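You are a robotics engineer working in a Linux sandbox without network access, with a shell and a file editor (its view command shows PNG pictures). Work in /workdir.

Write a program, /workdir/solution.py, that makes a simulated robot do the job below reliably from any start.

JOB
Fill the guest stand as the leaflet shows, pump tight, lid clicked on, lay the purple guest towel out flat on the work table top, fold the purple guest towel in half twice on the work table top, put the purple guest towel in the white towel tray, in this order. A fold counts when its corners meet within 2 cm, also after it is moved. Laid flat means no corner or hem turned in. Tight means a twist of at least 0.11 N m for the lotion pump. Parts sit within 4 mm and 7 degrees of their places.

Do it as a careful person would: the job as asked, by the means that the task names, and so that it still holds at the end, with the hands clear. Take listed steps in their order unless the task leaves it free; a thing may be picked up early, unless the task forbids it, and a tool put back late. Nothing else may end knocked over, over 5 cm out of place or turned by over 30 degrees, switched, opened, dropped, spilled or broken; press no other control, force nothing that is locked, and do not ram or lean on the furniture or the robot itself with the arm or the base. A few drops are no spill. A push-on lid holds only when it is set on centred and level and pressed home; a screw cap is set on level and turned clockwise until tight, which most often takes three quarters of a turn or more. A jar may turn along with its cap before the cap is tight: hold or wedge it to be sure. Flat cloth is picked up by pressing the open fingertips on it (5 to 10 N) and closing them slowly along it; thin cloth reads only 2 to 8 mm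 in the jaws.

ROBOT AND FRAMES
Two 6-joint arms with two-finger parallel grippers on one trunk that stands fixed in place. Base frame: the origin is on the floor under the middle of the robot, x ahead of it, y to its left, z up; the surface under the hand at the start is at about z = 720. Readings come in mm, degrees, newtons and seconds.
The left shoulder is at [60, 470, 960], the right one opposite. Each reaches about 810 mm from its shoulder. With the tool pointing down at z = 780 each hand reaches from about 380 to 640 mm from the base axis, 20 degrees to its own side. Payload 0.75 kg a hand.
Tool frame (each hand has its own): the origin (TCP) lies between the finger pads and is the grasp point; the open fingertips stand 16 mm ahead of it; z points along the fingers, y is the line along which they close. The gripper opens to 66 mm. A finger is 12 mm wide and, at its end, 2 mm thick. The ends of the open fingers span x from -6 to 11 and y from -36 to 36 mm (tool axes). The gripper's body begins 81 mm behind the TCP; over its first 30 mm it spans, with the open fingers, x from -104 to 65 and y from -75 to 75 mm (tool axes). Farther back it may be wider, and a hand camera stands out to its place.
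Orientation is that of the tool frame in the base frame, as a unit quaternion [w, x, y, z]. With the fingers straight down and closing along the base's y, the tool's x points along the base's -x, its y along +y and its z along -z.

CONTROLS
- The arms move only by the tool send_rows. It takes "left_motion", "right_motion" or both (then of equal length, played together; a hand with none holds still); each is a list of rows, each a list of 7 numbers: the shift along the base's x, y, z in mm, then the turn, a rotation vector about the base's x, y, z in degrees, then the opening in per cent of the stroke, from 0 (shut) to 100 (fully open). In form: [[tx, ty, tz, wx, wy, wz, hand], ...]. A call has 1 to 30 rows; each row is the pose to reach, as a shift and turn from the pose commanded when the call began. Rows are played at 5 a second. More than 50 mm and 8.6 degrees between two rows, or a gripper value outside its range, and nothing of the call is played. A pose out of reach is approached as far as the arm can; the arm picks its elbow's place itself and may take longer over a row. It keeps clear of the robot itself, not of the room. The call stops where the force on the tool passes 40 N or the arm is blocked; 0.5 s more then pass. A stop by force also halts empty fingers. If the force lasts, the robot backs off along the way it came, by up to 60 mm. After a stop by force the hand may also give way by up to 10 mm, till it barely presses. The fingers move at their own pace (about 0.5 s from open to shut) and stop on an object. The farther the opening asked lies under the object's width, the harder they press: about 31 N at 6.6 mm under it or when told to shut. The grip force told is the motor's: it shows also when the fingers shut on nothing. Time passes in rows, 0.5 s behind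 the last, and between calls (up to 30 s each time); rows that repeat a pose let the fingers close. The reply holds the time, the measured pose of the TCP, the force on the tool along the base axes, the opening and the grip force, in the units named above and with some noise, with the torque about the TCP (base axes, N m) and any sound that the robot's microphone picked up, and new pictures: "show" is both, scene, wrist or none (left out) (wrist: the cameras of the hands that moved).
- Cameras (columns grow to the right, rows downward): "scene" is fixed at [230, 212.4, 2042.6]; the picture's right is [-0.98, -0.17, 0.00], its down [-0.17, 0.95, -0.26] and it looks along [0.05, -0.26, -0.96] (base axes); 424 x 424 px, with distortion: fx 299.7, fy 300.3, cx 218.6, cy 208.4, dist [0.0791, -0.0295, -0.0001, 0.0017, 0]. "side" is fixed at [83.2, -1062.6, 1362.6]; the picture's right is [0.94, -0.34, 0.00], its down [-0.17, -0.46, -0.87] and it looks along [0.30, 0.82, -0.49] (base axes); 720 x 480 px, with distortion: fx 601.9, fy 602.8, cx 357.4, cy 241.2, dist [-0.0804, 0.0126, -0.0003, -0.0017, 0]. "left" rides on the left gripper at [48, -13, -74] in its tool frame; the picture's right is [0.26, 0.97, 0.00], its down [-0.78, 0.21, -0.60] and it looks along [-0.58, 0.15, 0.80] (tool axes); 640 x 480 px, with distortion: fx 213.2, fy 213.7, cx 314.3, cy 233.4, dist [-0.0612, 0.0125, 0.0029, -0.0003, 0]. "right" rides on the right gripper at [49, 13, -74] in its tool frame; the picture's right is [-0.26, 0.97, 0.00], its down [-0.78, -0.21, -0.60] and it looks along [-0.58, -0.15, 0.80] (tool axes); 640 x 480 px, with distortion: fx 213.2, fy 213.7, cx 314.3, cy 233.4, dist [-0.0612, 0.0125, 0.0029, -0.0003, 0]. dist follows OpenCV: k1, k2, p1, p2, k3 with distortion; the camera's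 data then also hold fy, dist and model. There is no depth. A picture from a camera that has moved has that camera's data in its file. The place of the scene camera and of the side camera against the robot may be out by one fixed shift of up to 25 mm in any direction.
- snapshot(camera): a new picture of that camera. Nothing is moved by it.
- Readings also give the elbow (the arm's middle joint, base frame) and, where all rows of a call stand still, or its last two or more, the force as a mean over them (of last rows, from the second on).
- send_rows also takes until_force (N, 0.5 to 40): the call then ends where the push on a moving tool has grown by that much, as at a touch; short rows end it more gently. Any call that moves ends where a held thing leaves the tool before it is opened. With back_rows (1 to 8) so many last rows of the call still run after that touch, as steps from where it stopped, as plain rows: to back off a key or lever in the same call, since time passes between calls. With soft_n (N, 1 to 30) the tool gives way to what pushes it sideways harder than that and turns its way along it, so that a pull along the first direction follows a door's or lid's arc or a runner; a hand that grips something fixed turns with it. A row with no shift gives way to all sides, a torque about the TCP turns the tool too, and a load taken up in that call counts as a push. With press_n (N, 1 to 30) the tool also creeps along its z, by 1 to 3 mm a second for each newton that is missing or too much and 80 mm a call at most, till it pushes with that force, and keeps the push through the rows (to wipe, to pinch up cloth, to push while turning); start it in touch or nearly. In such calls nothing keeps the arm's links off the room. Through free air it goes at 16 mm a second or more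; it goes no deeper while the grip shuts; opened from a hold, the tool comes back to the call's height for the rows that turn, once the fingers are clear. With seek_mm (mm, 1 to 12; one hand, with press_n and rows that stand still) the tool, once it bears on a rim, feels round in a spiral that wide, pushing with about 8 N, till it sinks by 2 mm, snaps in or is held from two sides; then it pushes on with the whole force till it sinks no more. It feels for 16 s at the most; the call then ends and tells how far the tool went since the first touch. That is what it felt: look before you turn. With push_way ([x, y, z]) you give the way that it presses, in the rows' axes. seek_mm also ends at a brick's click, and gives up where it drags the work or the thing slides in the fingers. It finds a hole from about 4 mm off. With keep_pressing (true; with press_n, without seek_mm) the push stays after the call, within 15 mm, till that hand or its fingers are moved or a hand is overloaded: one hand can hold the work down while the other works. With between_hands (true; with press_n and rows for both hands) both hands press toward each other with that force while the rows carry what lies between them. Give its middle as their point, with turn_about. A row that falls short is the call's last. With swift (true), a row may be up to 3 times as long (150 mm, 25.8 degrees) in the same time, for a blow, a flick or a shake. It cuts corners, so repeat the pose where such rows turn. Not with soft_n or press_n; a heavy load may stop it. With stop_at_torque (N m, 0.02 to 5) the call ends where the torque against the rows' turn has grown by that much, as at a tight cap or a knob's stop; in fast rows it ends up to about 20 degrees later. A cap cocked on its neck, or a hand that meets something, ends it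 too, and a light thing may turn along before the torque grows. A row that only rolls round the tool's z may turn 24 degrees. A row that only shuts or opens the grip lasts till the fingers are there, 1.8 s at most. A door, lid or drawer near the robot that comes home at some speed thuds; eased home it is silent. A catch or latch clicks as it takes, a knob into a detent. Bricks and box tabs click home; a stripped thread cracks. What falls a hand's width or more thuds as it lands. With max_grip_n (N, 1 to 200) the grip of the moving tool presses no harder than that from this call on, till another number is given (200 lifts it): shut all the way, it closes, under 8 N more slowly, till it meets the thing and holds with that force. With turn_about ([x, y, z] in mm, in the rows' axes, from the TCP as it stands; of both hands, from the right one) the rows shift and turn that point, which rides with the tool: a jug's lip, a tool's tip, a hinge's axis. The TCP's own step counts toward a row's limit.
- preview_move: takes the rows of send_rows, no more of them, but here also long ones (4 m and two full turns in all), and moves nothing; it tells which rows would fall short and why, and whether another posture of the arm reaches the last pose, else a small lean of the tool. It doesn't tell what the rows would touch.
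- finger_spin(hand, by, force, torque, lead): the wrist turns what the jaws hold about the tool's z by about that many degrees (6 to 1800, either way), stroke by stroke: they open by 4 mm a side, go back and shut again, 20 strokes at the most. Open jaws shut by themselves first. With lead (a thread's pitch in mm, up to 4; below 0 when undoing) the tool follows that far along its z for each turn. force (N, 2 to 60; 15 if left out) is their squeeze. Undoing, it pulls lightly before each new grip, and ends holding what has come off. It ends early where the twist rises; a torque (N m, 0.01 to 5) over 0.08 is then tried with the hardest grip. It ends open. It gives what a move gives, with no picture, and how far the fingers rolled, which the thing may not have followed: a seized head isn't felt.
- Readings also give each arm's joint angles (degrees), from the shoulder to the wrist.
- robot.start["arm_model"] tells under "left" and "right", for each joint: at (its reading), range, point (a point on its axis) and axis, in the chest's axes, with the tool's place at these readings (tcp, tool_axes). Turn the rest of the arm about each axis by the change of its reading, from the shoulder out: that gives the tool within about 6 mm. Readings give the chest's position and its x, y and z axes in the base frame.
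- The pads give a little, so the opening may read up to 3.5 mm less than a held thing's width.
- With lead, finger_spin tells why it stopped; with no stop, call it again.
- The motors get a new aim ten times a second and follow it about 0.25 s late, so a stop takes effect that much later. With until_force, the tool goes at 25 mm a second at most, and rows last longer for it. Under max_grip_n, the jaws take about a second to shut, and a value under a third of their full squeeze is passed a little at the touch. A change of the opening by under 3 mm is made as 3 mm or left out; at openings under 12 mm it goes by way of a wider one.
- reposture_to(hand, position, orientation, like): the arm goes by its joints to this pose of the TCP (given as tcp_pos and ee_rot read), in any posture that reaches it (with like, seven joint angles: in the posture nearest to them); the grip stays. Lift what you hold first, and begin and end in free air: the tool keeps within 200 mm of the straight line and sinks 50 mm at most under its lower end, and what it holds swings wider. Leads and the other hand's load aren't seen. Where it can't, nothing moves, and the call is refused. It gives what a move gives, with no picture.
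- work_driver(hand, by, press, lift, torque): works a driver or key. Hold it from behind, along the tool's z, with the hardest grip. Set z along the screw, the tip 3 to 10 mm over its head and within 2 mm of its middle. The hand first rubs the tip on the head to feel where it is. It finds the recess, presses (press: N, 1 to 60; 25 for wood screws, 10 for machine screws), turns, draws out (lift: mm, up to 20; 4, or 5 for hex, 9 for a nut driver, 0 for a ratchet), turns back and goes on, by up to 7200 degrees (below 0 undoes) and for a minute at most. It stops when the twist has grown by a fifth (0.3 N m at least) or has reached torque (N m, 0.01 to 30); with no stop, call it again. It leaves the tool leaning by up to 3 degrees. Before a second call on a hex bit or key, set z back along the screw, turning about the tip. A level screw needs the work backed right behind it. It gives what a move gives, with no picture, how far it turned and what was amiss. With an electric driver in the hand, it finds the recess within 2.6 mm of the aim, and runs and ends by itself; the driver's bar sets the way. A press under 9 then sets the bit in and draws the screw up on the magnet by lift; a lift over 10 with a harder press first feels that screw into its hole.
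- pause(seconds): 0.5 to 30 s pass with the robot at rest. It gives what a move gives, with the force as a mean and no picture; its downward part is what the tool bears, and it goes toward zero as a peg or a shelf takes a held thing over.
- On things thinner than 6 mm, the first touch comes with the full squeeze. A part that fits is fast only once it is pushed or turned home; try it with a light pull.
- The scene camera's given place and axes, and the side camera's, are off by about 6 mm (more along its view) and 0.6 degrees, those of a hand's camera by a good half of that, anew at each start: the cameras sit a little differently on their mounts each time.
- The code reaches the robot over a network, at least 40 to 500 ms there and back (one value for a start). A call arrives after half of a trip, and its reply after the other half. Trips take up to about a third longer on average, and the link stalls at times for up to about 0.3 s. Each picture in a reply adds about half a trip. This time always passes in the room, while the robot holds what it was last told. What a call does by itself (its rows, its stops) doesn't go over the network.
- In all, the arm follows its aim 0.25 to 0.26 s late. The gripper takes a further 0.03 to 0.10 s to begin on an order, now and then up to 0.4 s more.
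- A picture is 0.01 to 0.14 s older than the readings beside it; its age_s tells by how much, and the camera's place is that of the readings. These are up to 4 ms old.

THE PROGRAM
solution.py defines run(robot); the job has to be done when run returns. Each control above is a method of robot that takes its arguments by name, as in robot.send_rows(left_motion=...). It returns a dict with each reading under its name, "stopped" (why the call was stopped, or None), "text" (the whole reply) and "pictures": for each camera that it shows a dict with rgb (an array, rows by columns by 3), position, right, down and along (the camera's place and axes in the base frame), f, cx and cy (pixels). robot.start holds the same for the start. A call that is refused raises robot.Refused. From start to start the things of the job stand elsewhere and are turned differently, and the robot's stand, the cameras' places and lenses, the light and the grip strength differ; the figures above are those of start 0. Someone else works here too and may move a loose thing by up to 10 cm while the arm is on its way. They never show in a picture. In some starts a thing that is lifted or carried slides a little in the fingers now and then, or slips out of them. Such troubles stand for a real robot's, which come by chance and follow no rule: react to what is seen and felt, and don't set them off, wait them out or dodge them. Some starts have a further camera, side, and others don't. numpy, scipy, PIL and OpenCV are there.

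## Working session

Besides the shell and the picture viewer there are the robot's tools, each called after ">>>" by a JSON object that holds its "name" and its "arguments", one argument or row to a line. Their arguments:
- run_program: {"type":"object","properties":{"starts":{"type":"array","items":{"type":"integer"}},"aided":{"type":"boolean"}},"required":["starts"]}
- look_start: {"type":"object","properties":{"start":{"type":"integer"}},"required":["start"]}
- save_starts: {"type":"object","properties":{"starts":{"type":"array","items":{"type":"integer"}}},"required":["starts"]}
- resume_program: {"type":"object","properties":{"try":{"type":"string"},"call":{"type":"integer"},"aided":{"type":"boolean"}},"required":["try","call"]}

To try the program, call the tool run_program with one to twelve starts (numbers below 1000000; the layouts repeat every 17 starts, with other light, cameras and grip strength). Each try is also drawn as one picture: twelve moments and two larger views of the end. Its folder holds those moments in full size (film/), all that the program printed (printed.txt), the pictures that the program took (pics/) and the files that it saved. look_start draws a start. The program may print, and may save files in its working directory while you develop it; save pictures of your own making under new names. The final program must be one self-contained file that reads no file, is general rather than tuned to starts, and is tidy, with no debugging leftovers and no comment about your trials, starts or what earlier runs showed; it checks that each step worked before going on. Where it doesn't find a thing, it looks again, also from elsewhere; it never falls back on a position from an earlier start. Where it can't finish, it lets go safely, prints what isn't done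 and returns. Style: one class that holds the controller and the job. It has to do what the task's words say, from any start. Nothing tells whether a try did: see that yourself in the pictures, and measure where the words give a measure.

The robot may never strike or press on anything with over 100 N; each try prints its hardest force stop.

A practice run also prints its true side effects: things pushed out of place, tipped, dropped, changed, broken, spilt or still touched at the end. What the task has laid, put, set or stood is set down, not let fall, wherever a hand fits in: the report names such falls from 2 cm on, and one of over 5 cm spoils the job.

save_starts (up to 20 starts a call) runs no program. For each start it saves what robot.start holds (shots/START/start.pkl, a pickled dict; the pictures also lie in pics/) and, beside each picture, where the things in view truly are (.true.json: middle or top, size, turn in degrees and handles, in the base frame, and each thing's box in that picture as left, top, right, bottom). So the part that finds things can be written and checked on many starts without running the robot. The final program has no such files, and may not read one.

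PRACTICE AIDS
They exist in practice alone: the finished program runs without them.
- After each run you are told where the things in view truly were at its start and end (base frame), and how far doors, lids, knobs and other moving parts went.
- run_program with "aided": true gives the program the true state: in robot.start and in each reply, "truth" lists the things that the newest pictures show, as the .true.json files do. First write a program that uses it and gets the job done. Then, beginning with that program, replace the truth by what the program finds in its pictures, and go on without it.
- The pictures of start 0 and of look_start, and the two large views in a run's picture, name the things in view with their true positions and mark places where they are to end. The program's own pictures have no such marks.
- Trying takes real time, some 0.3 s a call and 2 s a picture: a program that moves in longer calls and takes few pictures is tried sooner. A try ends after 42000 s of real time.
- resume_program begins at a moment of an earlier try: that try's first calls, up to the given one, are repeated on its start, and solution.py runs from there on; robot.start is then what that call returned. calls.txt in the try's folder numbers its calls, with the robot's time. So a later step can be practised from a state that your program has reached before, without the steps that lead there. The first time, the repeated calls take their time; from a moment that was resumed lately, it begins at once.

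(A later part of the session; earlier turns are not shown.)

```bash
cd /workdir; cat > summ.py <<'E'
import json,glob,pickle
for s in range(17):
    d={}
    for f in glob.glob(f'shots/{s}/pics/*.true.json'):
        for t in json.load(open(f))['things']: d[t['name']]=t
    st=pickle.load(open(f'shots/{s}/start.pkl','rb'))
    print('==',s,st['left_tcp_pos'],st['right_tcp_pos'],st['chest position'],{c:(p['rgb'].shape,p['position'].round().tolist(),p['f']) for c,p in st['pictures'].items()})
    for n,t in sorted(d.items()):
        print('   ',n,{k:v for k,v in t.items() if k not in('name','box','corners')})
E
python3 summ.py | cut -c1-330 | head -105
```

```text
== 0 [283.0, -46.9, 934.4] [355.8, -372.5, 1046.0] [0.0, 0.1, 960.0] {'scene': ((424, 424, 3), [230.0, 212.0, 2043.0], 299.7), 'right': ((480, 640, 3), [308.0, -359.0, 1122.0], 213.2), 'left': ((480, 640, 3), [236.0, -60.0, 1009.0], 213.2), 'side': ((480, 720, 3), [83.0, -1063.0, 1363.0], 601.9)}
    cotton wool pot {'centre': [302.0, -439.0, 745.0], 'size': [46.0, 46.0, 40.0], 'yaw': -94.0, 'tilt': 0, 'foot_top_z': [725.0, 765.0]}
    guest stand {'centre': [510.0, -390.0, 745.0], 'size': [210.0, 132.0, 50.0], 'yaw': -90.0, 'tilt': 0, 'foot_top_z': [720.0, 770.0]}
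    guest toothbrush {'centre': [263.0, -408.0, 736.0], 'size': [20.0, 12.0, 155.0], 'yaw': -4.0, 'tilt': 90, 'foot_top_z': [723.0, 748.0]}
    guest towel tray {'top': [456.0, 278.0, 725.0], 'size': [217.0, 227.0], 'yaw': -85.0}
    lotion flask {'centre': [301.0, -378.0, 763.0], 'size': [42.0, 42.0, 76.0], 'yaw': -94.0, 'tilt': 0, 'foot_top_z': [725.0, 801.0]}
    lotion pump {'centre': [351.0, -479.0, 759.0], 'size': [27.0, 38.0, 65.0], 'yaw': -94.0, 'tilt': 0, 'foot_top_z': [727.0, 792.0]}
    purple guest towel {'centre': [426.0, -70.0, 739.0], 'top_z': 778.0, 'own_corners': [[344.0, 19.0, 724.0], [419.0, -93.0, 723.0], [344.0, -180.0, 723.0], [556.0, -42.0, 723.0]], 'lies_open': 0.3}
    round rose soap {'centre': [304.0, -321.0, 736.0], 'size': [43.0, 43.0, 22.0], 'yaw': -94.0, 'tilt': 0, 'foot_top_z': [725.0, 747.0]}
    round soap dish {'centre': [369.0, -325.0, 739.0], 'size': [58.0, 58.0, 28.0], 'yaw': -94.0, 'tilt': 0, 'foot_top_z': [725.0, 753.0]}
    toiletries tray {'centre': [317.0, -397.0, 745.0], 'size': [225.0, 175.0, 50.0], 'yaw': -94.0, 'tilt': 0, 'foot_top_z': [720.0, 770.0]}
    tooth mug {'centre': [365.0, -398.0, 763.0], 'size': [52.0, 51.0, 75.0], 'yaw': -94.0, 'tilt': 0, 'foot_top_z': [725.0, 800.0]}
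    white towel tray {'centre': [456.0, 278.0, 735.0], 'size': [225.0, 235.0, 30.0], 'yaw': -85.0, 'tilt': 0, 'foot_top_z': [720.0, 750.0]}
    wooden pot lid {'centre': [478.0, -442.0, 756.0], 'size': [52.0, 52.0, 24.0], 'yaw': -90.0, 'tilt': 0, 'foot_top_z': [744.0, 768.0]}
    work table top {'top': [600.0, -38.0, 720.0], 'size': [1156.0, 790.0], 'yaw': -90.0}
== 1 [285.0, -32.0, 934.4] [330.1, -355.5, 1041.0] [-0.2, 0.1, 959.9] {'scene': ((424, 424, 3), [111.0, 202.0, 2003.0], 337.4), 'right': ((480, 640, 3), [282.0, -342.0, 1116.0], 213.2), 'left': ((480, 640, 3), [237.0, -46.0, 1009.0], 213.2), 'side': ((480, 720, 3), [-44.0, -1048.0, 1222.0], 601.9)}
    cotton wool pot {'centre': [316.0, -433.0, 745.0], 'size': [46.0, 46.0, 40.0], 'yaw': -90.0, 'tilt': 0, 'foot_top_z': [725.0, 765.0]}
    guest stand {'centre': [510.0, -390.0, 745.0], 'size': [210.0, 132.0, 50.0], 'yaw': -90.0, 'tilt': 0, 'foot_top_z': [720.0, 770.0]}
    guest toothbrush {'centre': [275.0, -406.0, 736.0], 'size': [20.0, 12.0, 155.0], 'yaw': 0.0, 'tilt': 90, 'foot_top_z': [723.0, 748.0]}
    guest towel tray {'top': [403.0, 280.0, 725.0], 'size': [217.0, 227.0], 'yaw': -89.0}
    lotion flask {'centre': [311.0, -372.0, 763.0], 'size': [42.0, 42.0, 76.0], 'yaw': -90.0, 'tilt': 0, 'foot_top_z': [725.0, 801.0]}
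    lotion pump {'centre': [368.0, -470.0, 759.0], 'size': [27.0, 38.0, 65.0], 'yaw': -90.0, 'tilt': 0, 'foot_top_z': [727.0, 792.0]}
    purple guest towel {'centre': [426.0, -70.0, 739.0], 'top_z': 778.0, 'own_corners': [[344.0, 19.0, 724.0], [419.0, -93.0, 723.0], [344.0, -180.0, 723.0], [556.0, -42.0, 723.0]], 'lies_open': 0.3}
    round rose soap {'centre': [310.0, -315.0, 736.0], 'size': [43.0, 43.0, 22.0], 'yaw': -90.0, 'tilt': 0, 'foot_top_z': [725.0, 747.0]}
    round soap dish {'centre': [375.0, -315.0, 739.0], 'size': [58.0, 58.0, 28.0], 'yaw': -90.0, 'tilt': 0, 'foot_top_z': [725.0, 753.0]}
    toiletries tray {'centre': [328.0, -390.0, 745.0], 'size': [225.0, 175.0, 50.0], 'yaw': -90.0, 'tilt': 0, 'foot_top_z': [720.0, 770.0]}
    tooth mug {'centre': [376.0, -388.0, 763.0], 'size': [52.0, 51.0, 75.0], 'yaw': -90.0, 'tilt': 0, 'foot_top_z': [725.0, 800.0]}
    white towel tray {'centre': [403.0, 280.0, 735.0], 'size': [225.0, 235.0, 30.0], 'yaw': -89.0, 'tilt': 0, 'foot_top_z': [720.0, 750.0]}
    wooden pot lid {'centre': [478.0, -442.0, 756.0], 'size': [52.0, 52.0, 24.0], 'yaw': -90.0, 'tilt': 0, 'foot_top_z': [744.0, 768.0]}
    work table top {'top': [600.0, -38.0, 720.0], 'size': [1156.0, 790.0], 'yaw': -90.0}
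== 2 [352.1, -0.3, 975.8] [270.5, -419.5, 1017.8] [0.2, 0.1, 959.9] {'scene': ((424, 424, 3), [157.0, 149.0, 2023.0], 341.7), 'right': ((480, 640, 3), [222.0, -406.0, 1094.0], 213.2), 'left': ((480, 640, 3), [305.0, -14.0, 1050.0], 213.2), 'side': ((480, 720, 3), [106.0, -1170.0, 1225.0], 601.9)}
    cotton wool pot {'centre': [306.0, -501.0, 745.0], 'size': [46.0, 46.0, 40.0], 'yaw': -94.0, 'tilt': 0, 'foot_top_z': [725.0, 765.0]}
    guest stand {'centre': [510.0, -440.0, 745.0], 'size': [210.0, 132.0, 50.0], 'yaw': -90.0, 'tilt': 0, 'foot_top_z': [720.0, 770.0]}
    guest toothbrush {'centre': [267.0, -470.0, 736.0], 'size': [20.0, 12.0, 155.0], 'yaw': -4.0, 'tilt': 90, 'foot_top_z': [723.0, 748.0]}
    guest towel tray {'top': [414.0, 245.0, 725.0], 'size': [217.0, 227.0], 'yaw': -58.0}
    lotion flask {'centre': [305.0, -440.0, 763.0], 'size': [42.0, 42.0, 76.0], 'yaw': -94.0, 'tilt': 0, 'foot_top_z': [725.0, 801.0]}
    lotion pump {'centre': [354.0, -542.0, 759.0], 'size': [27.0, 38.0, 65.0], 'yaw': -94.0, 'tilt': 0, 'foot_top_z': [727.0, 792.0]}
    purple guest towel {'centre': [426.0, -120.0, 739.0], 'top_z': 778.0, 'own_corners': [[344.0, -31.0, 724.0], [419.0, -143.0, 723.0], [344.0, -230.0, 723.0], [556.0, -92.0, 723.0]], 'lies_open': 0.3}
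    round rose soap {'centre': [308.0, -383.0, 736.0], 'size': [43.0, 43.0, 22.0], 'yaw': -94.0, 'tilt': 0, 'foot_top_z': [725.0, 747.0]}
    round soap dish {'centre': [373.0, -388.0, 739.0], 'size': [58.0, 58.0, 28.0], 'yaw': -94.0, 'tilt': 0, 'foot_top_z': [725.0, 753.0]}
    toiletries tray {'centre': [321.0, -459.0, 745.0], 'size': [225.0, 175.0, 50.0], 'yaw': -94.0, 'tilt': 0, 'foot_top_z': [720.0, 770.0]}
    tooth mug {'centre': [369.0, -460.0, 763.0], 'size': [52.0, 51.0, 75.0], 'yaw': -94.0, 'tilt': 0, 'foot_top_z': [725.0, 800.0]}
    white towel tray {'centre': [414.0, 245.0, 735.0], 'size': [225.0, 235.0, 30.0], 'yaw': -58.0, 'tilt': 0, 'foot_top_z': [720.0, 750.0]}
    wooden pot lid {'centre': [478.0, -492.0, 756.0], 'size': [52.0, 52.0, 24.0], 'yaw': -90.0, 'tilt': 0, 'foot_top_z': [744.0, 768.0]}
    work table top {'top': [600.0, -88.0, 720.0], 'size': [1156.0, 790.0], 'yaw': -90.0}
== 3 [286.6, -12.7, 934.8] [408.7, -371.9, 1037.9] [0.1, -0.0, 960.0] {'scene': ((424, 424, 3), [384.0, 7.0, 2093.0], 392.0), 'right': ((480, 640, 3), [361.0, -358.0, 1114.0], 213.2), 'left': ((480, 640, 3), [240.0, -27.0, 1009.0], 213.2), 'side': ((480, 720, 3), [24.0, -1057.0, 1144.0], 601.9)}
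    cotton wool pot {'centre': [310.0, -396.0, 745.0], 'size': [46.0, 46.0, 40.0], 'yaw': -89.0, 'tilt': 0, 'foot_top_z': [725.0, 765.0]}
    guest stand {'centre': [510.0, -340.0, 745.0], 'size': [210.0, 132.0, 50.0], 'yaw': -90.0, 'tilt': 0, 'foot_top_z': [720.0, 770.0]}
    guest toothbrush {'centre': [268.0, -369.0, 736.0], 'size': [20.0, 12.0, 155.0], 'yaw': 1.0, 'tilt': 90, 'foot_top_z': [723.0, 748.0]}
    guest towel tray {'top': [449.0, 334.0, 725.0], 'size': [217.0, 227.0], 'yaw': -99.0}
    lotion flask {'centre': [304.0, -335.0, 763.0], 'size': [42.0, 42.0, 76.0], 'yaw': -89.0, 'tilt': 0, 'foot_top_z': [725.0, 801.0]}
    lotion pump {'centre': [362.0, -432.0, 759.0], 'size': [27.0, 38.0, 65.0], 'yaw': -89.0, 'tilt': 0, 'foot_top_z': [727.0, 792.0]}
    purple guest towel {'centre': [426.0, -20.0, 739.0], 'top_z': 778.0, 'own_corners': [[344.0, 69.0, 724.0], [419.0, -43.0, 723.0], [344.0, -130.0, 723.0], [556.0, 8.0, 723.0]], 'lies_open': 0.3}
    round rose soap {'centre': [302.0, -278.0, 736.0], 'size': [43.0, 43.0, 22.0], 'yaw': -89.0, 'tilt': 0, 'foot_top_z': [725.0, 747.0]}
    round soap dish {'centre': [367.0, -277.0, 739.0], 'size': [58.0, 58.0, 28.0], 'yaw': -89.0, 'tilt': 0, 'foot_top_z': [725.0, 753.0]}
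    toiletries tray {'centre': [321.0, -353.0, 745.0], 'size': [225.0, 175.0, 50.0], 'yaw': -89.0, 'tilt': 0, 'foot_top_z': [720.0, 770.0]}
    tooth mug {'centre': [369.0, -350.0, 763.0], 'size': [52.0, 51.0, 75.0], 'yaw': -89.0, 'tilt': 0, 'foot_top_z': [725.0, 800.0]}
    white towel tray {'centre': [449.0, 334.0, 735.0], 'size': [225.0, 235.0, 30.0], 'yaw': -99.0, 'tilt': 0, 'foot_top_z': [720.0, 750.0]}
    wooden pot lid {'centre': [478.0, -392.0, 756.0], 'size': [52.0, 52.0, 24.0], 'yaw': -90.0, 'tilt': 0, 'foot_top_z': [744.0, 768.0]}
    work table top {'top': [600.0, 12.0, 720.0], 'size': [1156.0, 790.0], 'yaw': -90.0}
== 4 [287.8, -2.4, 1003.3] [312.0, -354.0, 1055.3] [-0.0, -0.0, 960.0] {'scene': ((424, 424, 3), [152.0, 336.0, 1997.0], 414.5), 'right': ((480, 640, 3), [264.0, -340.0, 1131.0], 213.2), 'left': ((480, 640, 3), [240.0, -16.0, 1078.0], 213.2), 'side': ((480, 720, 3), [225.0, 1043.0, 1360.0], 601.9)}
    cotton wool pot {'centre': [260.0, -455.0, 745.0], 'size': [46.0, 46.0, 40.0], 'yaw': -85.0, 'tilt': 0, 'foot_top_z': [725.0, 765.0]}
    guest stand {'centre': [460.0, -390.0, 745.0], 'size': [210.0, 132.0, 50.0], 'yaw': -90.0, 'tilt': 0, 'foot_top_z': [720.0, 770.0]}
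    guest toothbrush {'centre': [217.0, -432.0, 736.0], 'size': [20.0, 12.0, 155.0], 'yaw': 5.0, 'tilt': 90, 'foot_top_z': [723.0, 748.0]}
    guest towel tray {'top': [352.0, 260.0, 725.0], 'size': [217.0, 227.0], 'yaw': -85.0}
    lotion flask {'centre': [250.0, -395.0, 763.0], 'size': [42.0, 42.0, 76.0], 'yaw': -85.0, 'tilt': 0, 'foot_top_z': [725.0, 801.0]}
    lotion pump {'centre': [314.0, -488.0, 759.0], 'size': [27.0, 38.0, 65.0], 'yaw': -85.0, 'tilt': 0, 'foot_top_z': [727.0, 792.0]}
    purple guest towel {'centre': [376.0, -70.0, 739.0], 'top_z': 778.0, 'own_corners': [[294.0, 19.0, 724.0], [369.0, -93.0, 723.0], [294.0, -180.0, 723.0], [506.0, -42.0, 723.0]], 'lies_open': 0.3}
    round rose soap {'centre': [244.0, -338.0, 736.0], 'size': [43.0, 43.0, 22.0], 'yaw': -85.0, 'tilt': 0, 'foot_top_z': [725.0, 747.0]}
    round soap dish {'centre': [309.0, -333.0, 739.0], 'size': [58.0, 58.0, 28.0], 'yaw': -85.0, 'tilt': 0, 'foot_top_z': [725.0, 753.0]}
    toiletries tray {'centre': [268.0, -412.0, 745.0], 'size': [225.0, 175.0, 50.0], 'yaw': -85.0, 'tilt': 0, 'foot_top_z': [720.0, 770.0]}
    tooth mug {'centre': [316.0, -406.0, 763.0], 'size': [52.0, 51.0, 75.0], 'yaw': -85.0, 'tilt': 0, 'foot_top_z': [725.0, 800.0]}
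    white towel tray {'centre': [352.0, 260.0, 735.0], 'size': [225.0, 235.0, 30.0], 'yaw': -85.0, 'tilt': 0, 'foot_top_z': [720.0, 750.0]}
    wooden pot lid {'centre': [428.0, -442.0, 756.0], 'size': [52.0, 52.0, 24.0], 'yaw': -90.0, 'tilt': 0, 'foot_top_z': [744.0, 768.0]}
    work table top {'top': [550.0, -38.0, 720.0], 'size': [1156.0, 790.0], 'yaw': -90.0}
== 5 [286.3, -14.1, 935.0] [332.2, -365.2, 975.7] [0.0, 0.1, 960.1] {'scene': ((424, 424, 3), [131.0, 254.0, 2014.0], 384.9), 'right': ((480, 640, 3), [284.0, -352.0, 1052.0], 213.2), 'left': ((480, 640, 3), [239.0, -28.0, 1009.0], 213.2), 'side': ((480, 720, 3), [249.0, -1138.0, 1322.0], 594.9)}
    cotton wool pot {'centre': [266.0, -433.0, 745.0], 'size': [46.0, 46.0, 40.0], 'yaw': -90.0, 'tilt': 0, 'foot_top_z': [725.0, 765.0]}
    guest stand {'centre': [460.0, -390.0, 745.0], 'size': [210.0, 132.0, 50.0], 'yaw': -90.0, 'tilt': 0, 'foot_top_z': [720.0, 770.0]}
    guest toothbrush {'centre': [225.0, -406.0, 736.0], 'size': [20.0, 12.0, 155.0], 'yaw': 0.0, 'tilt': 90, 'foot_top_z': [723.0, 748.0]}
    guest towel tray {'top': [403.0, 285.0, 725.0], 'size': [217.0, 227.0], 'yaw': -123.0}
    lotion flask {'centre': [261.0, -372.0, 763.0], 'size': [42.0, 42.0, 76.0], 'yaw': -90.0, 'tilt': 0, 'foot_top_z': [725.0, 801.0]}
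    lotion pump {'centre': [318.0, -470.0, 759.0], 'size': [27.0, 38.0, 65.0], 'yaw': -90.0, 'tilt': 0, 'foot_top_z': [727.0, 792.0]}
    purple guest towel {'centre': [376.0, -70.0, 739.0], 'top_z': 778.0, 'own_corners': [[294.0, 19.0, 724.0], [369.0, -93.0, 723.0], [294.0, -180.0, 723.0], [506.0, -42.0, 723.0]], 'lies_open': 0.3}
    round rose soap {'centre': [260.0, -315.0, 736.0], 'size': [43.0, 43.0, 22.0], 'yaw': -90.0, 'tilt': 0, 'foot_top_z': [725.0, 747.0]}
    round soap dish {'centre': [325.0, -315.0, 739.0], 'size': [58.0, 58.0, 28.0], 'yaw': -90.0, 'tilt': 0, 'foot_top_z': [725.0, 753.0]}
    toiletries tray {'centre': [278.0, -390.0, 745.0], 'size': [225.0, 175.0, 50.0], 'yaw': -90.0, 'tilt': 0, 'foot_top_z': [720.0, 770.0]}
    tooth mug {'centre': [326.0, -388.0, 763.0], 'size': [52.0, 51.0, 75.0], 'yaw': -90.0, 'tilt': 0, 'foot_top_z': [725.0, 800.0]}
    white towel tray {'centre': [403.0, 285.0, 735.0], 'size': [225.0, 235.0, 30.0], 'yaw': -123.0, 'tilt': 0, 'foot_top_z': [720.0, 750.0]}
    wooden pot lid {'centre': [428.0, -442.0, 756.0], 'size': [52.0, 52.0, 24.0], 'yaw': -90.0, 'tilt': 0, 'foot_top_z': [744.0, 768.0]}
    work table top {'top': [550.0, -38.0, 720.0], 'size': [1156.0, 790.0], 'yaw': -90.0}
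== 6 [351.5, -10.1, 976.3] [325.7, -421.0, 978.5] [0.0, 0.0, 960.0] {'scene': ((424, 424, 3), [198.0, -9.0, 2044.0], 398.3), 'right': ((480, 640, 3), [278.0, -407.0, 1054.0], 213.2), 'left': ((480, 640, 3), [304.0, -24.0, 1051.0], 213.2), 'side': ((480, 720, 3), [168.0, -1140.0, 1164.0], 601.9)}
    cotton wool pot {'centre': [360.0, -435.0, 745.0], 'size': [46.0, 46.0, 40.0], 'yaw': -89.0, 'tilt': 0, 'foot_top_z': [725.0, 765.0]}
    guest stand {'centre': [560.0, -390.0, 745.0], 'size': [210.0, 132.0, 50.0], 'yaw': -90.0, 'tilt': 0, 'foot_top_z': [720.0, 770.0]}
    guest toothbrush {'centre': [318.0, -409.0, 736.0], 'size': [20.0, 12.0, 155.0], 'yaw': 1.0, 'tilt': 90, 'foot_top_z': [723.0, 748.0]}
    guest towel tray {'top': [455.0, 297.0, 725.0], 'size': [217.0, 227.0], 'yaw': -102.0}
    lotion flask {'centre': [354.0, -374.0, 763.0], 'size': [42.0, 42.0, 76.0], 'yaw': -89.0, 'tilt': 0, 'foot_top_z': [725.0, 801.0]}
    lotion pump {'centre': [412.0, -471.0, 759.0], 'size': [27.0, 38.0, 65.0], 'yaw': -89.0, 'tilt': 0, 'foot_top_z': [727.0, 792.0]}
    purple guest towel {'centre': [476.0, -70.0, 739.0], 'top_z': 778.0, 'own_corners': [[394.0, 19.0, 724.0], [469.0, -93.0, 723.0], [394.0, -180.0, 723.0], [606.0, -42.0, 723.0]], 'lies_open': 0.3}
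    round rose soap {'centre': [351.0, -317.0, 736.0], 'size': [43.0, 43.0, 22.0], 'yaw': -89.0, 'tilt': 0, 'foot_top_z': [725.0, 747.0]}
    round soap dish {'centre': [416.0, -316.0, 739.0], 'size': [58.0, 58.0, 28.0], 'yaw': -89.0, 'tilt': 0, 'foot_top_z': [725.0, 753.0]}
    toiletries tray {'centre': [371.0, -392.0, 745.0], 'size': [225.0, 175.0, 50.0], 'yaw': -89.0, 'tilt': 0, 'foot_top_z': [720.0, 770.0]}
    tooth mug {'centre': [419.0, -389.0, 763.0], 'size': [52.0, 51.0, 75.0], 'yaw': -89.0, 'tilt': 0, 'foot_top_z': [725.0, 800.0]}
    white towel tray {'centre': [455.0, 297.0, 735.0], 'size': [225.0, 235.0, 30.0], 'yaw': -102.0, 'tilt': 0, 'foot_top_z': [720.0, 750.0]}
    wooden pot lid {'centre': [528.0, -442.0, 756.0], 'size': [52.0, 52.0, 24.0], 'yaw': -90.0, 'tilt': 0, 'foot_top_z': [744.0, 768.0]}
    work table top {'top': [650.0, -38.0, 720.0], 'size': [1156.0, 790.0], 'yaw': -90.0}Traceback (most recent call last):
  File "/workdir/summ.py", line 9, in <module>
    print('   ',n,{k:v for k,v in t.items() if k not in('name','box','corners')})
    ~~~~~^^^^^^^^^^^^^^^^^^^^^^^^^^^^^^^^^^^^^^^^^^^^^^^^^^^^^^^^^^^^^^^^^^^^^^^^
BrokenPipeError: [Errno 32] Broken pipe
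```

```bash
cd /workdir; mkdir -p v; python3 -c "
from PIL import Image
im=Image.open('shots/0/pics/000_side.png').crop((480,90,720,350)).resize((1200,1300),Image.LANCZOS); im.save('v/a.png')
im=Image.open('shots/0/pics/000_side.png').crop((280,280,560,450)).resize((1400,850),Image.LANCZOS); im.save('v/b.png')
W=Image.new('RGB',(424*5,424*4))
for s in range(17): W.paste(Image.open(f'shots/{s}/pics/000_scene.png'),((s%5)*424,(s//5)*424))
W.save('v/c.png')
"
```

```text
(no output)
```

View /workdir/v/a.png

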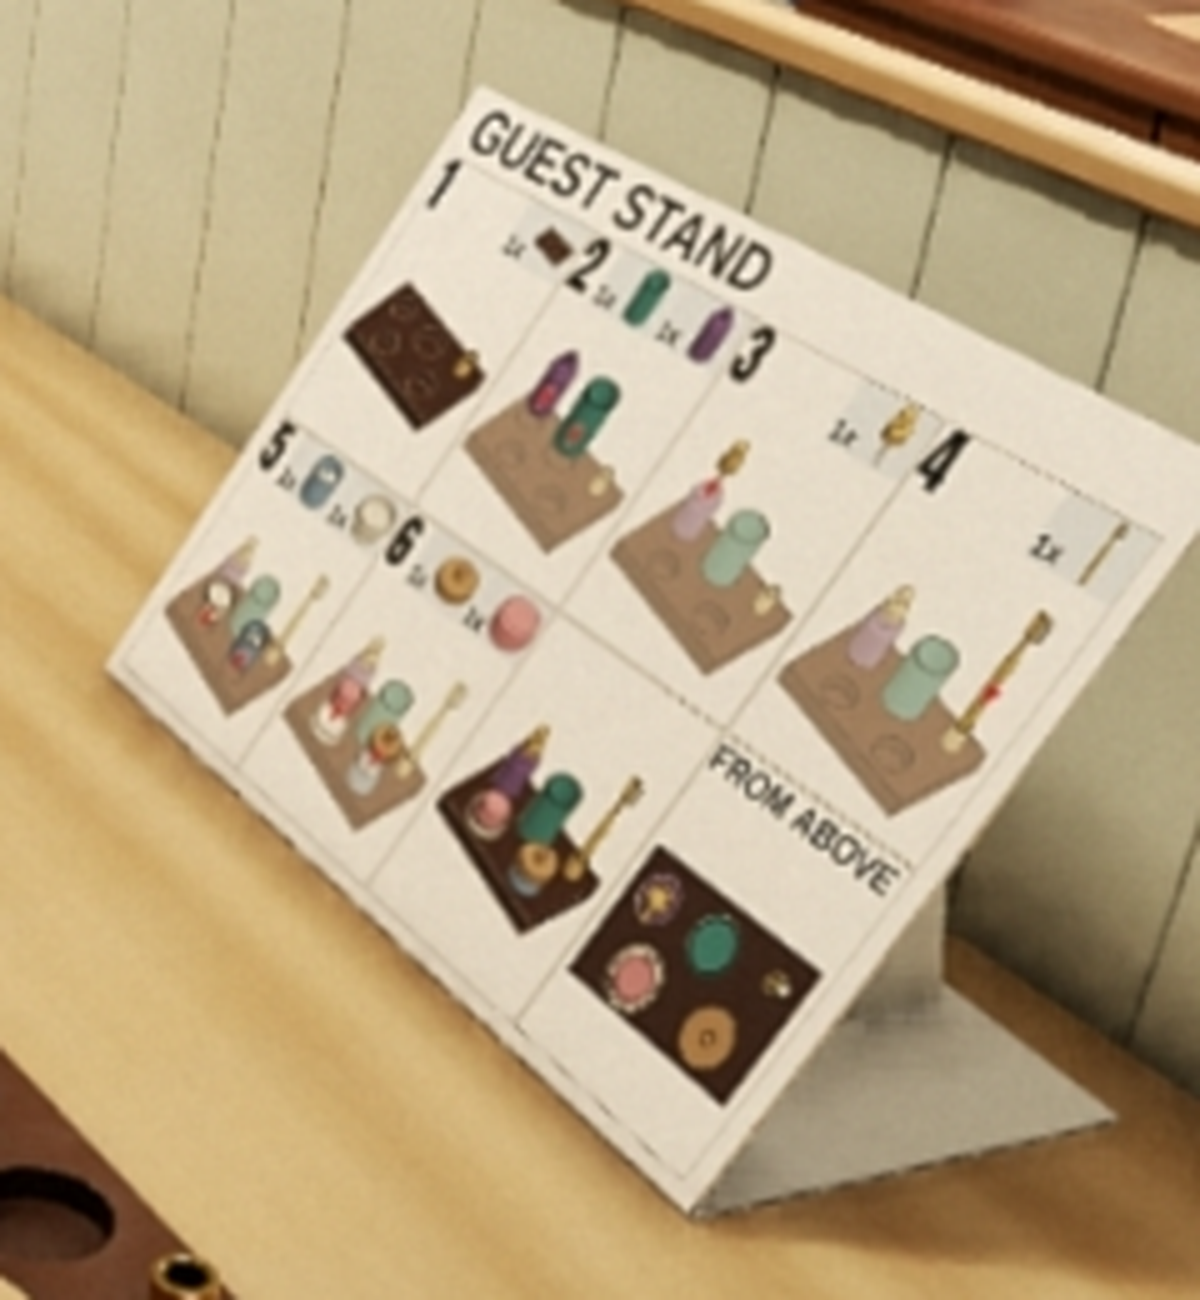

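View /workdir/v/b.png

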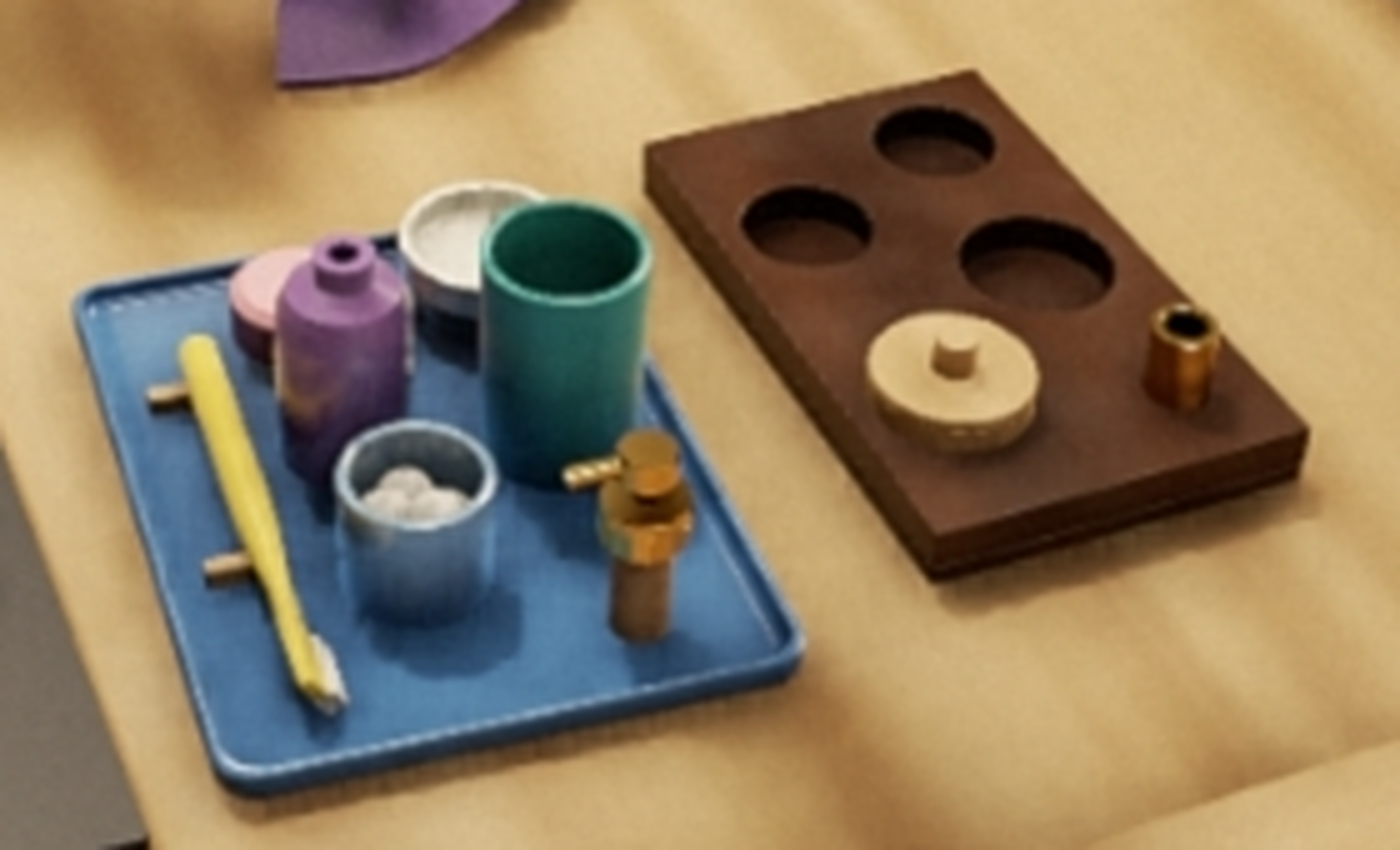

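View /workdir/v/c.png

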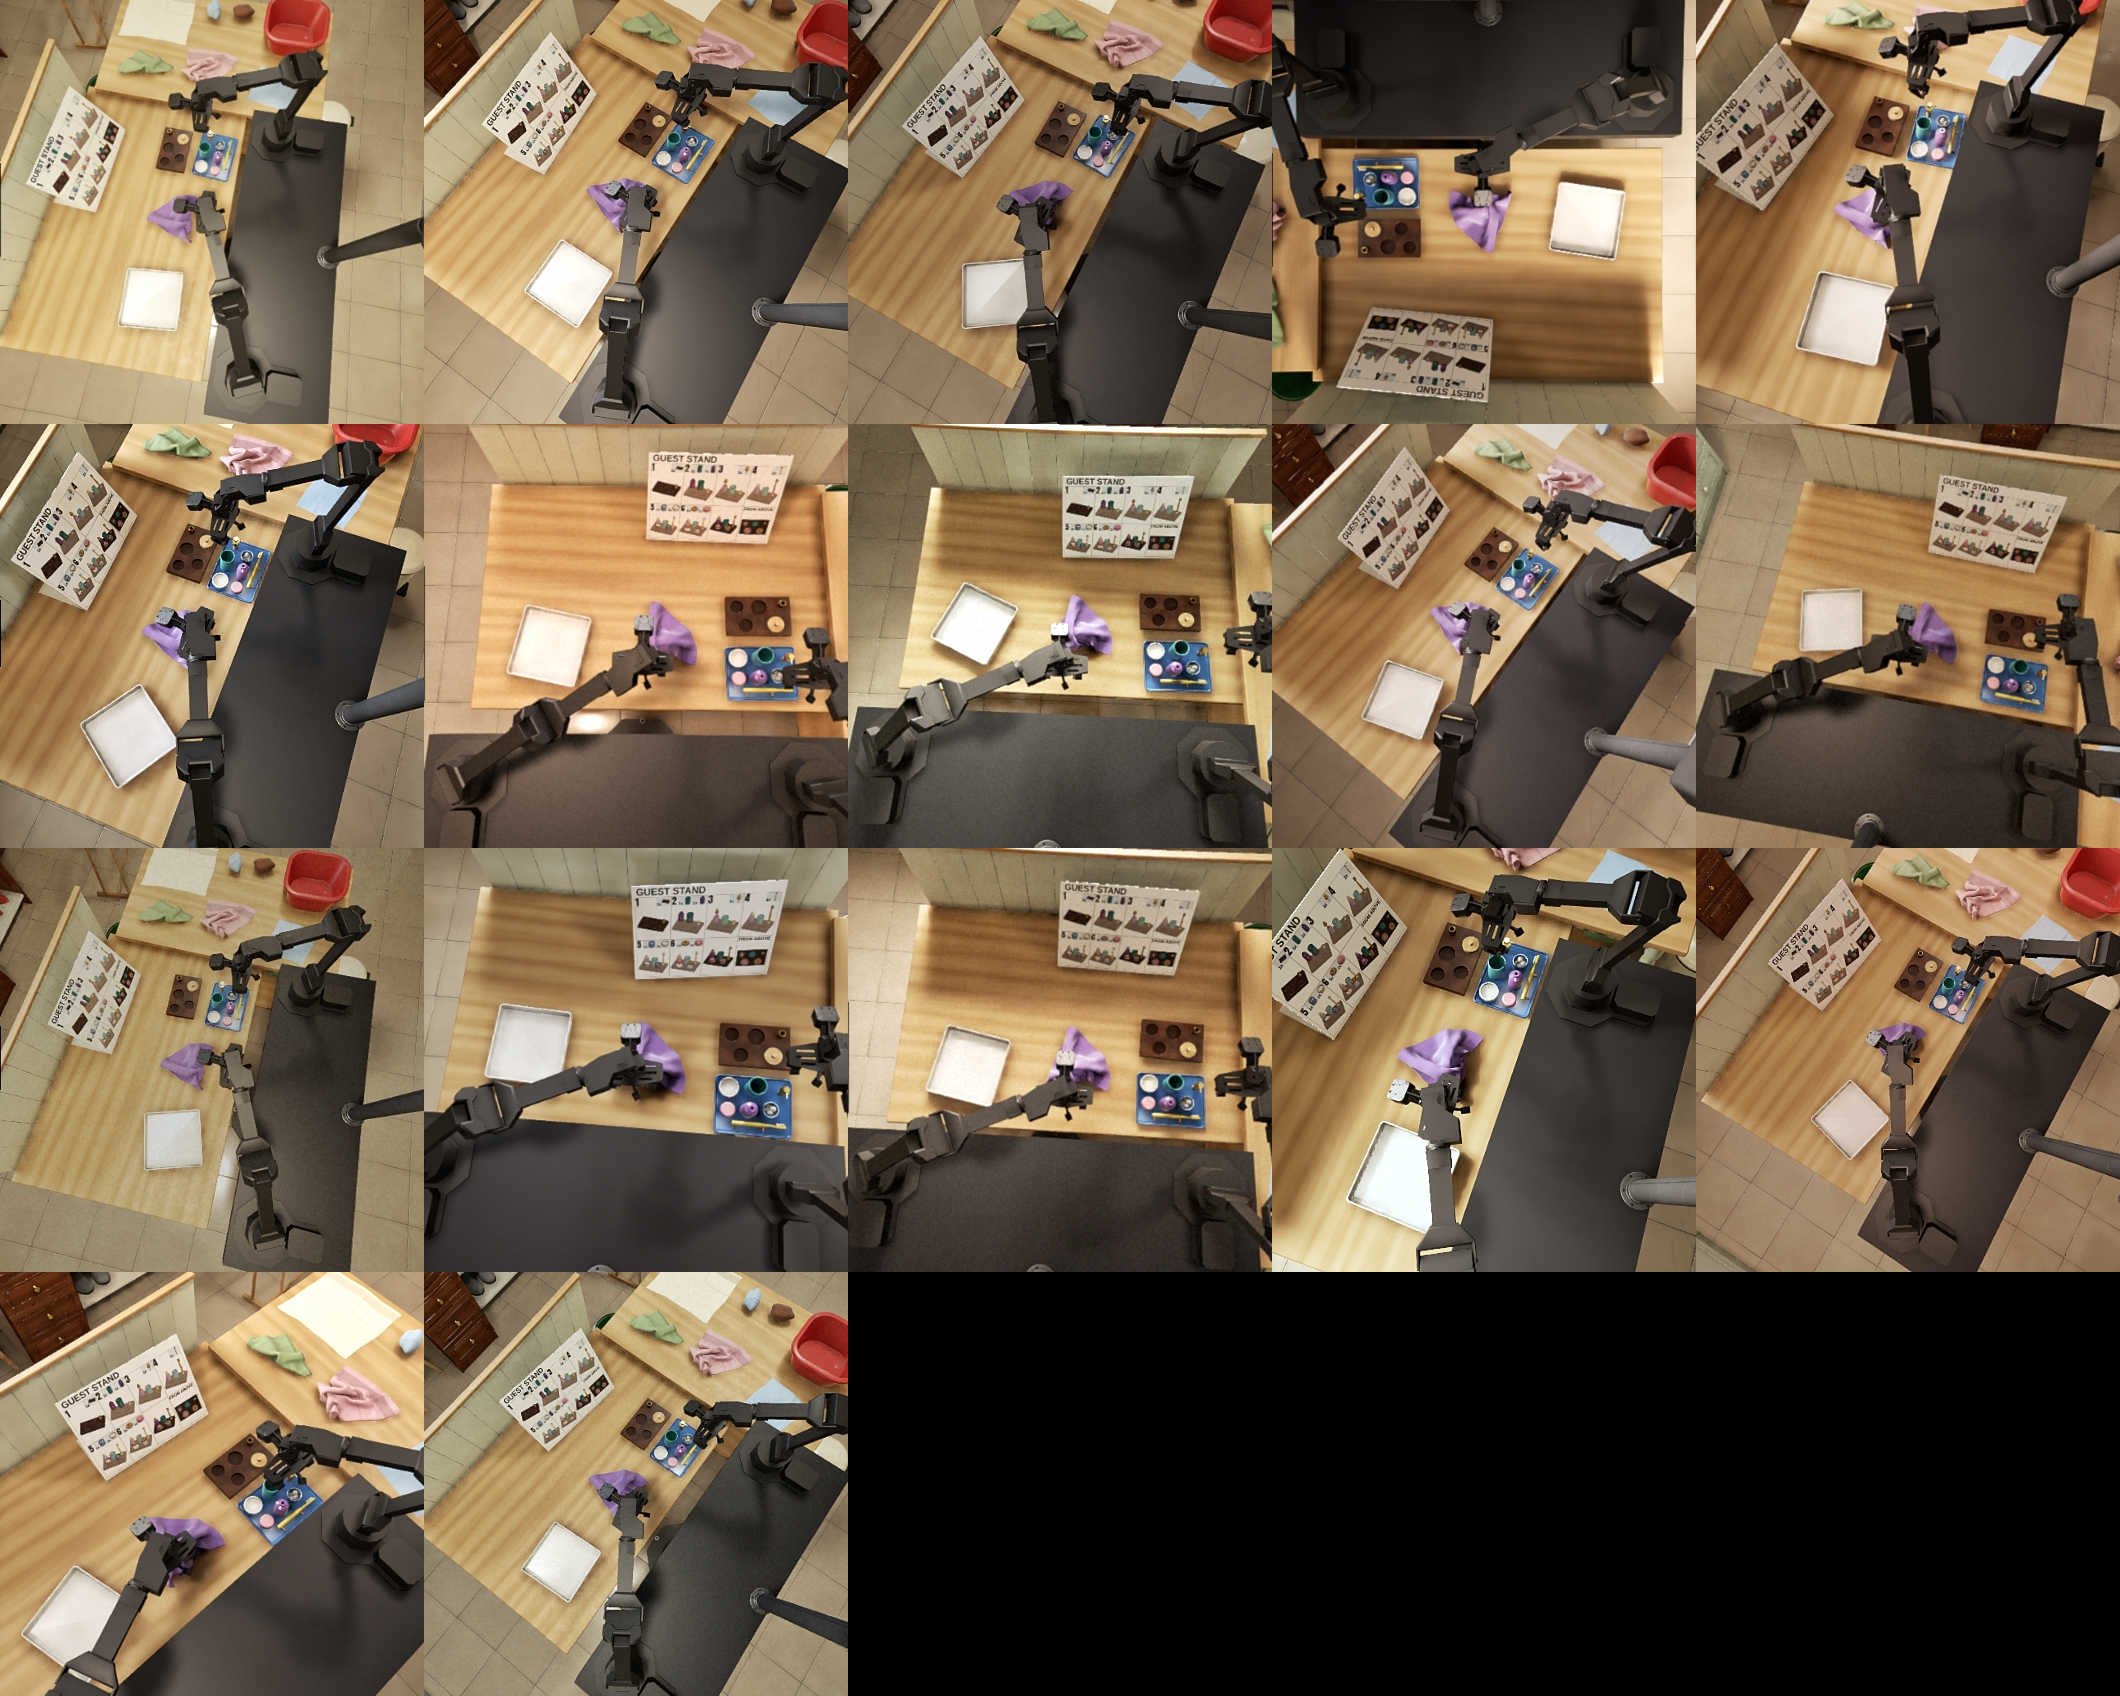

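```bash
cd /workdir; cat > summ.py <<'E'
import json,glob,pickle,sys
for s in (range(17) if len(sys.argv)<2 else map(int,sys.argv[1:])):
    d={}
    for f in glob.glob(f'shots/{s}/pics/*.true.json'):
        for t in json.load(open(f))['things']: d[t['name']]=t
    st=pickle.load(open(f'shots/{s}/start.pkl','rb'))
    g=lambda n:(list(map(int,d[n].get('centre',d[n].get('top')))),int(d[n].get('yaw',0))) if n in d else None
    print(s,'stand',g('guest stand'),'tray',g('toiletries tray'),'wt',g('white towel tray'),'towel',g('purple guest towel')[0],d['purple guest towel']['lies_open'],'tab',g('work table top')[0],'side',st['pictures']['side']['position'].round().tolist() if 'side' in st['pictures'] else None, len(d))
E
python3 summ.py; python3 -c "
from PIL import Image
W=Image.new('RGB',(640*3,480*3))
for i,s in enumerate([1,3,5,6,7,9,11,13,15]): W.paste(Image.open(f'shots/{s}/pics/000_right.png'),((i%3)*640,(i//3)*480))
W.save('v/c.png')
"
```

```text
0 stand ([510, -390, 745], -90) tray ([317, -397, 745], -94) wt ([456, 278, 735], -85) towel [426, -70, 739] 0.3 tab [600, -38, 720] side [83.0, -1063.0, 1363.0] 14
1 stand ([510, -390, 745], -90) tray ([328, -390, 745], -90) wt ([403, 280, 735], -89) towel [426, -70, 739] 0.3 tab [600, -38, 720] side [-44.0, -1048.0, 1222.0] 14
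2 stand ([510, -440, 745], -90) tray ([321, -459, 745], -94) wt ([414, 245, 735], -58) towel [426, -120, 739] 0.3 tab [600, -88, 720] side [106.0, -1170.0, 1225.0] 14
3 stand ([510, -340, 745], -90) tray ([321, -353, 745], -89) wt ([449, 334, 735], -99) towel [426, -20, 739] 0.3 tab [600, 12, 720] side [24.0, -1057.0, 1144.0] 14
4 stand ([460, -390, 745], -90) tray ([268, -412, 745], -85) wt ([352, 260, 735], -85) towel [376, -70, 739] 0.3 tab [550, -38, 720] side [225.0, 1043.0, 1360.0] 14
5 stand ([460, -390, 745], -90) tray ([278, -390, 745], -90) wt ([403, 285, 735], -123) towel [376, -70, 739] 0.3 tab [550, -38, 720] side [249.0, -1138.0, 1322.0] 14
6 stand ([560, -390, 745], -90) tray ([371, -392, 745], -89) wt ([455, 297, 735], -102) towel [476, -70, 739] 0.3 tab [650, -38, 720] side [168.0, -1140.0, 1164.0] 14
7 stand ([560, -390, 745], -90) tray ([367, -410, 745], -89) wt ([488, 303, 735], -114) towel [476, -70, 739] 0.3 tab [650, -38, 720] side [-118.0, -1002.0, 1140.0] 14
8 stand ([510, -390, 745], -90) tray ([328, -390, 745], -90) wt ([421, 283, 735], -73) towel [426, -70, 739] 0.3 tab [600, -38, 720] side [-24.0, -1038.0, 1279.0] 14
9 stand ([510, -390, 745], -90) tray ([318, -407, 745], -91) wt None towel [426, -70, 739] 0.3 tab [600, -38, 720] side [101.0, -1471.0, 1330.0] 14
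10 stand ([589, -392, 745], -87) tray ([378, -390, 745], -90) wt ([466, 252, 735], -73) towel [476, -70, 739] 0.3 tab [650, -38, 720] side [-60.0, -1005.0, 1235.0] 14
11 stand ([460, -390, 745], -90) tray ([278, -390, 745], -90) wt ([408, 295, 735], -93) towel [376, -70, 739] 0.3 tab [550, -38, 720] side [-53.0, -1409.0, 1398.0] 15
12 stand ([531, -392, 745], -93) tray ([328, -390, 745], -90) wt ([400, 290, 735], -101) towel [426, -70, 739] 0.3 tab [600, -38, 720] side [44.0, -1053.0, 1330.0] 16
13 stand ([460, -490, 745], -90) tray ([278, -490, 745], -90) wt ([363, 159, 735], -92) towel [376, -170, 739] 0.3 tab [550, -138, 720] side [832.0, 968.0, 1159.0] 14
14 stand ([510, -390, 745], -90) tray ([320, -402, 745], -87) wt ([429, 293, 735], -103) towel [426, -70, 739] 0.3 tab [600, -38, 720] side [-187.0, -1397.0, 1161.0] 14
15 stand ([460, -390, 745], -90) tray ([277, -397, 745], -91) wt ([389, 272, 735], -73) towel [376, -70, 739] 0.3 tab [550, -38, 720] side [185.0, -1142.0, 1272.0] 14
16 stand ([560, -340, 745], -90) tray ([378, -340, 745], -90) wt ([482, 339, 735], -86) towel [476, -20, 739] 0.3 tab [650, 12, 720] side [-71.0, -985.0, 1093.0] 14
```

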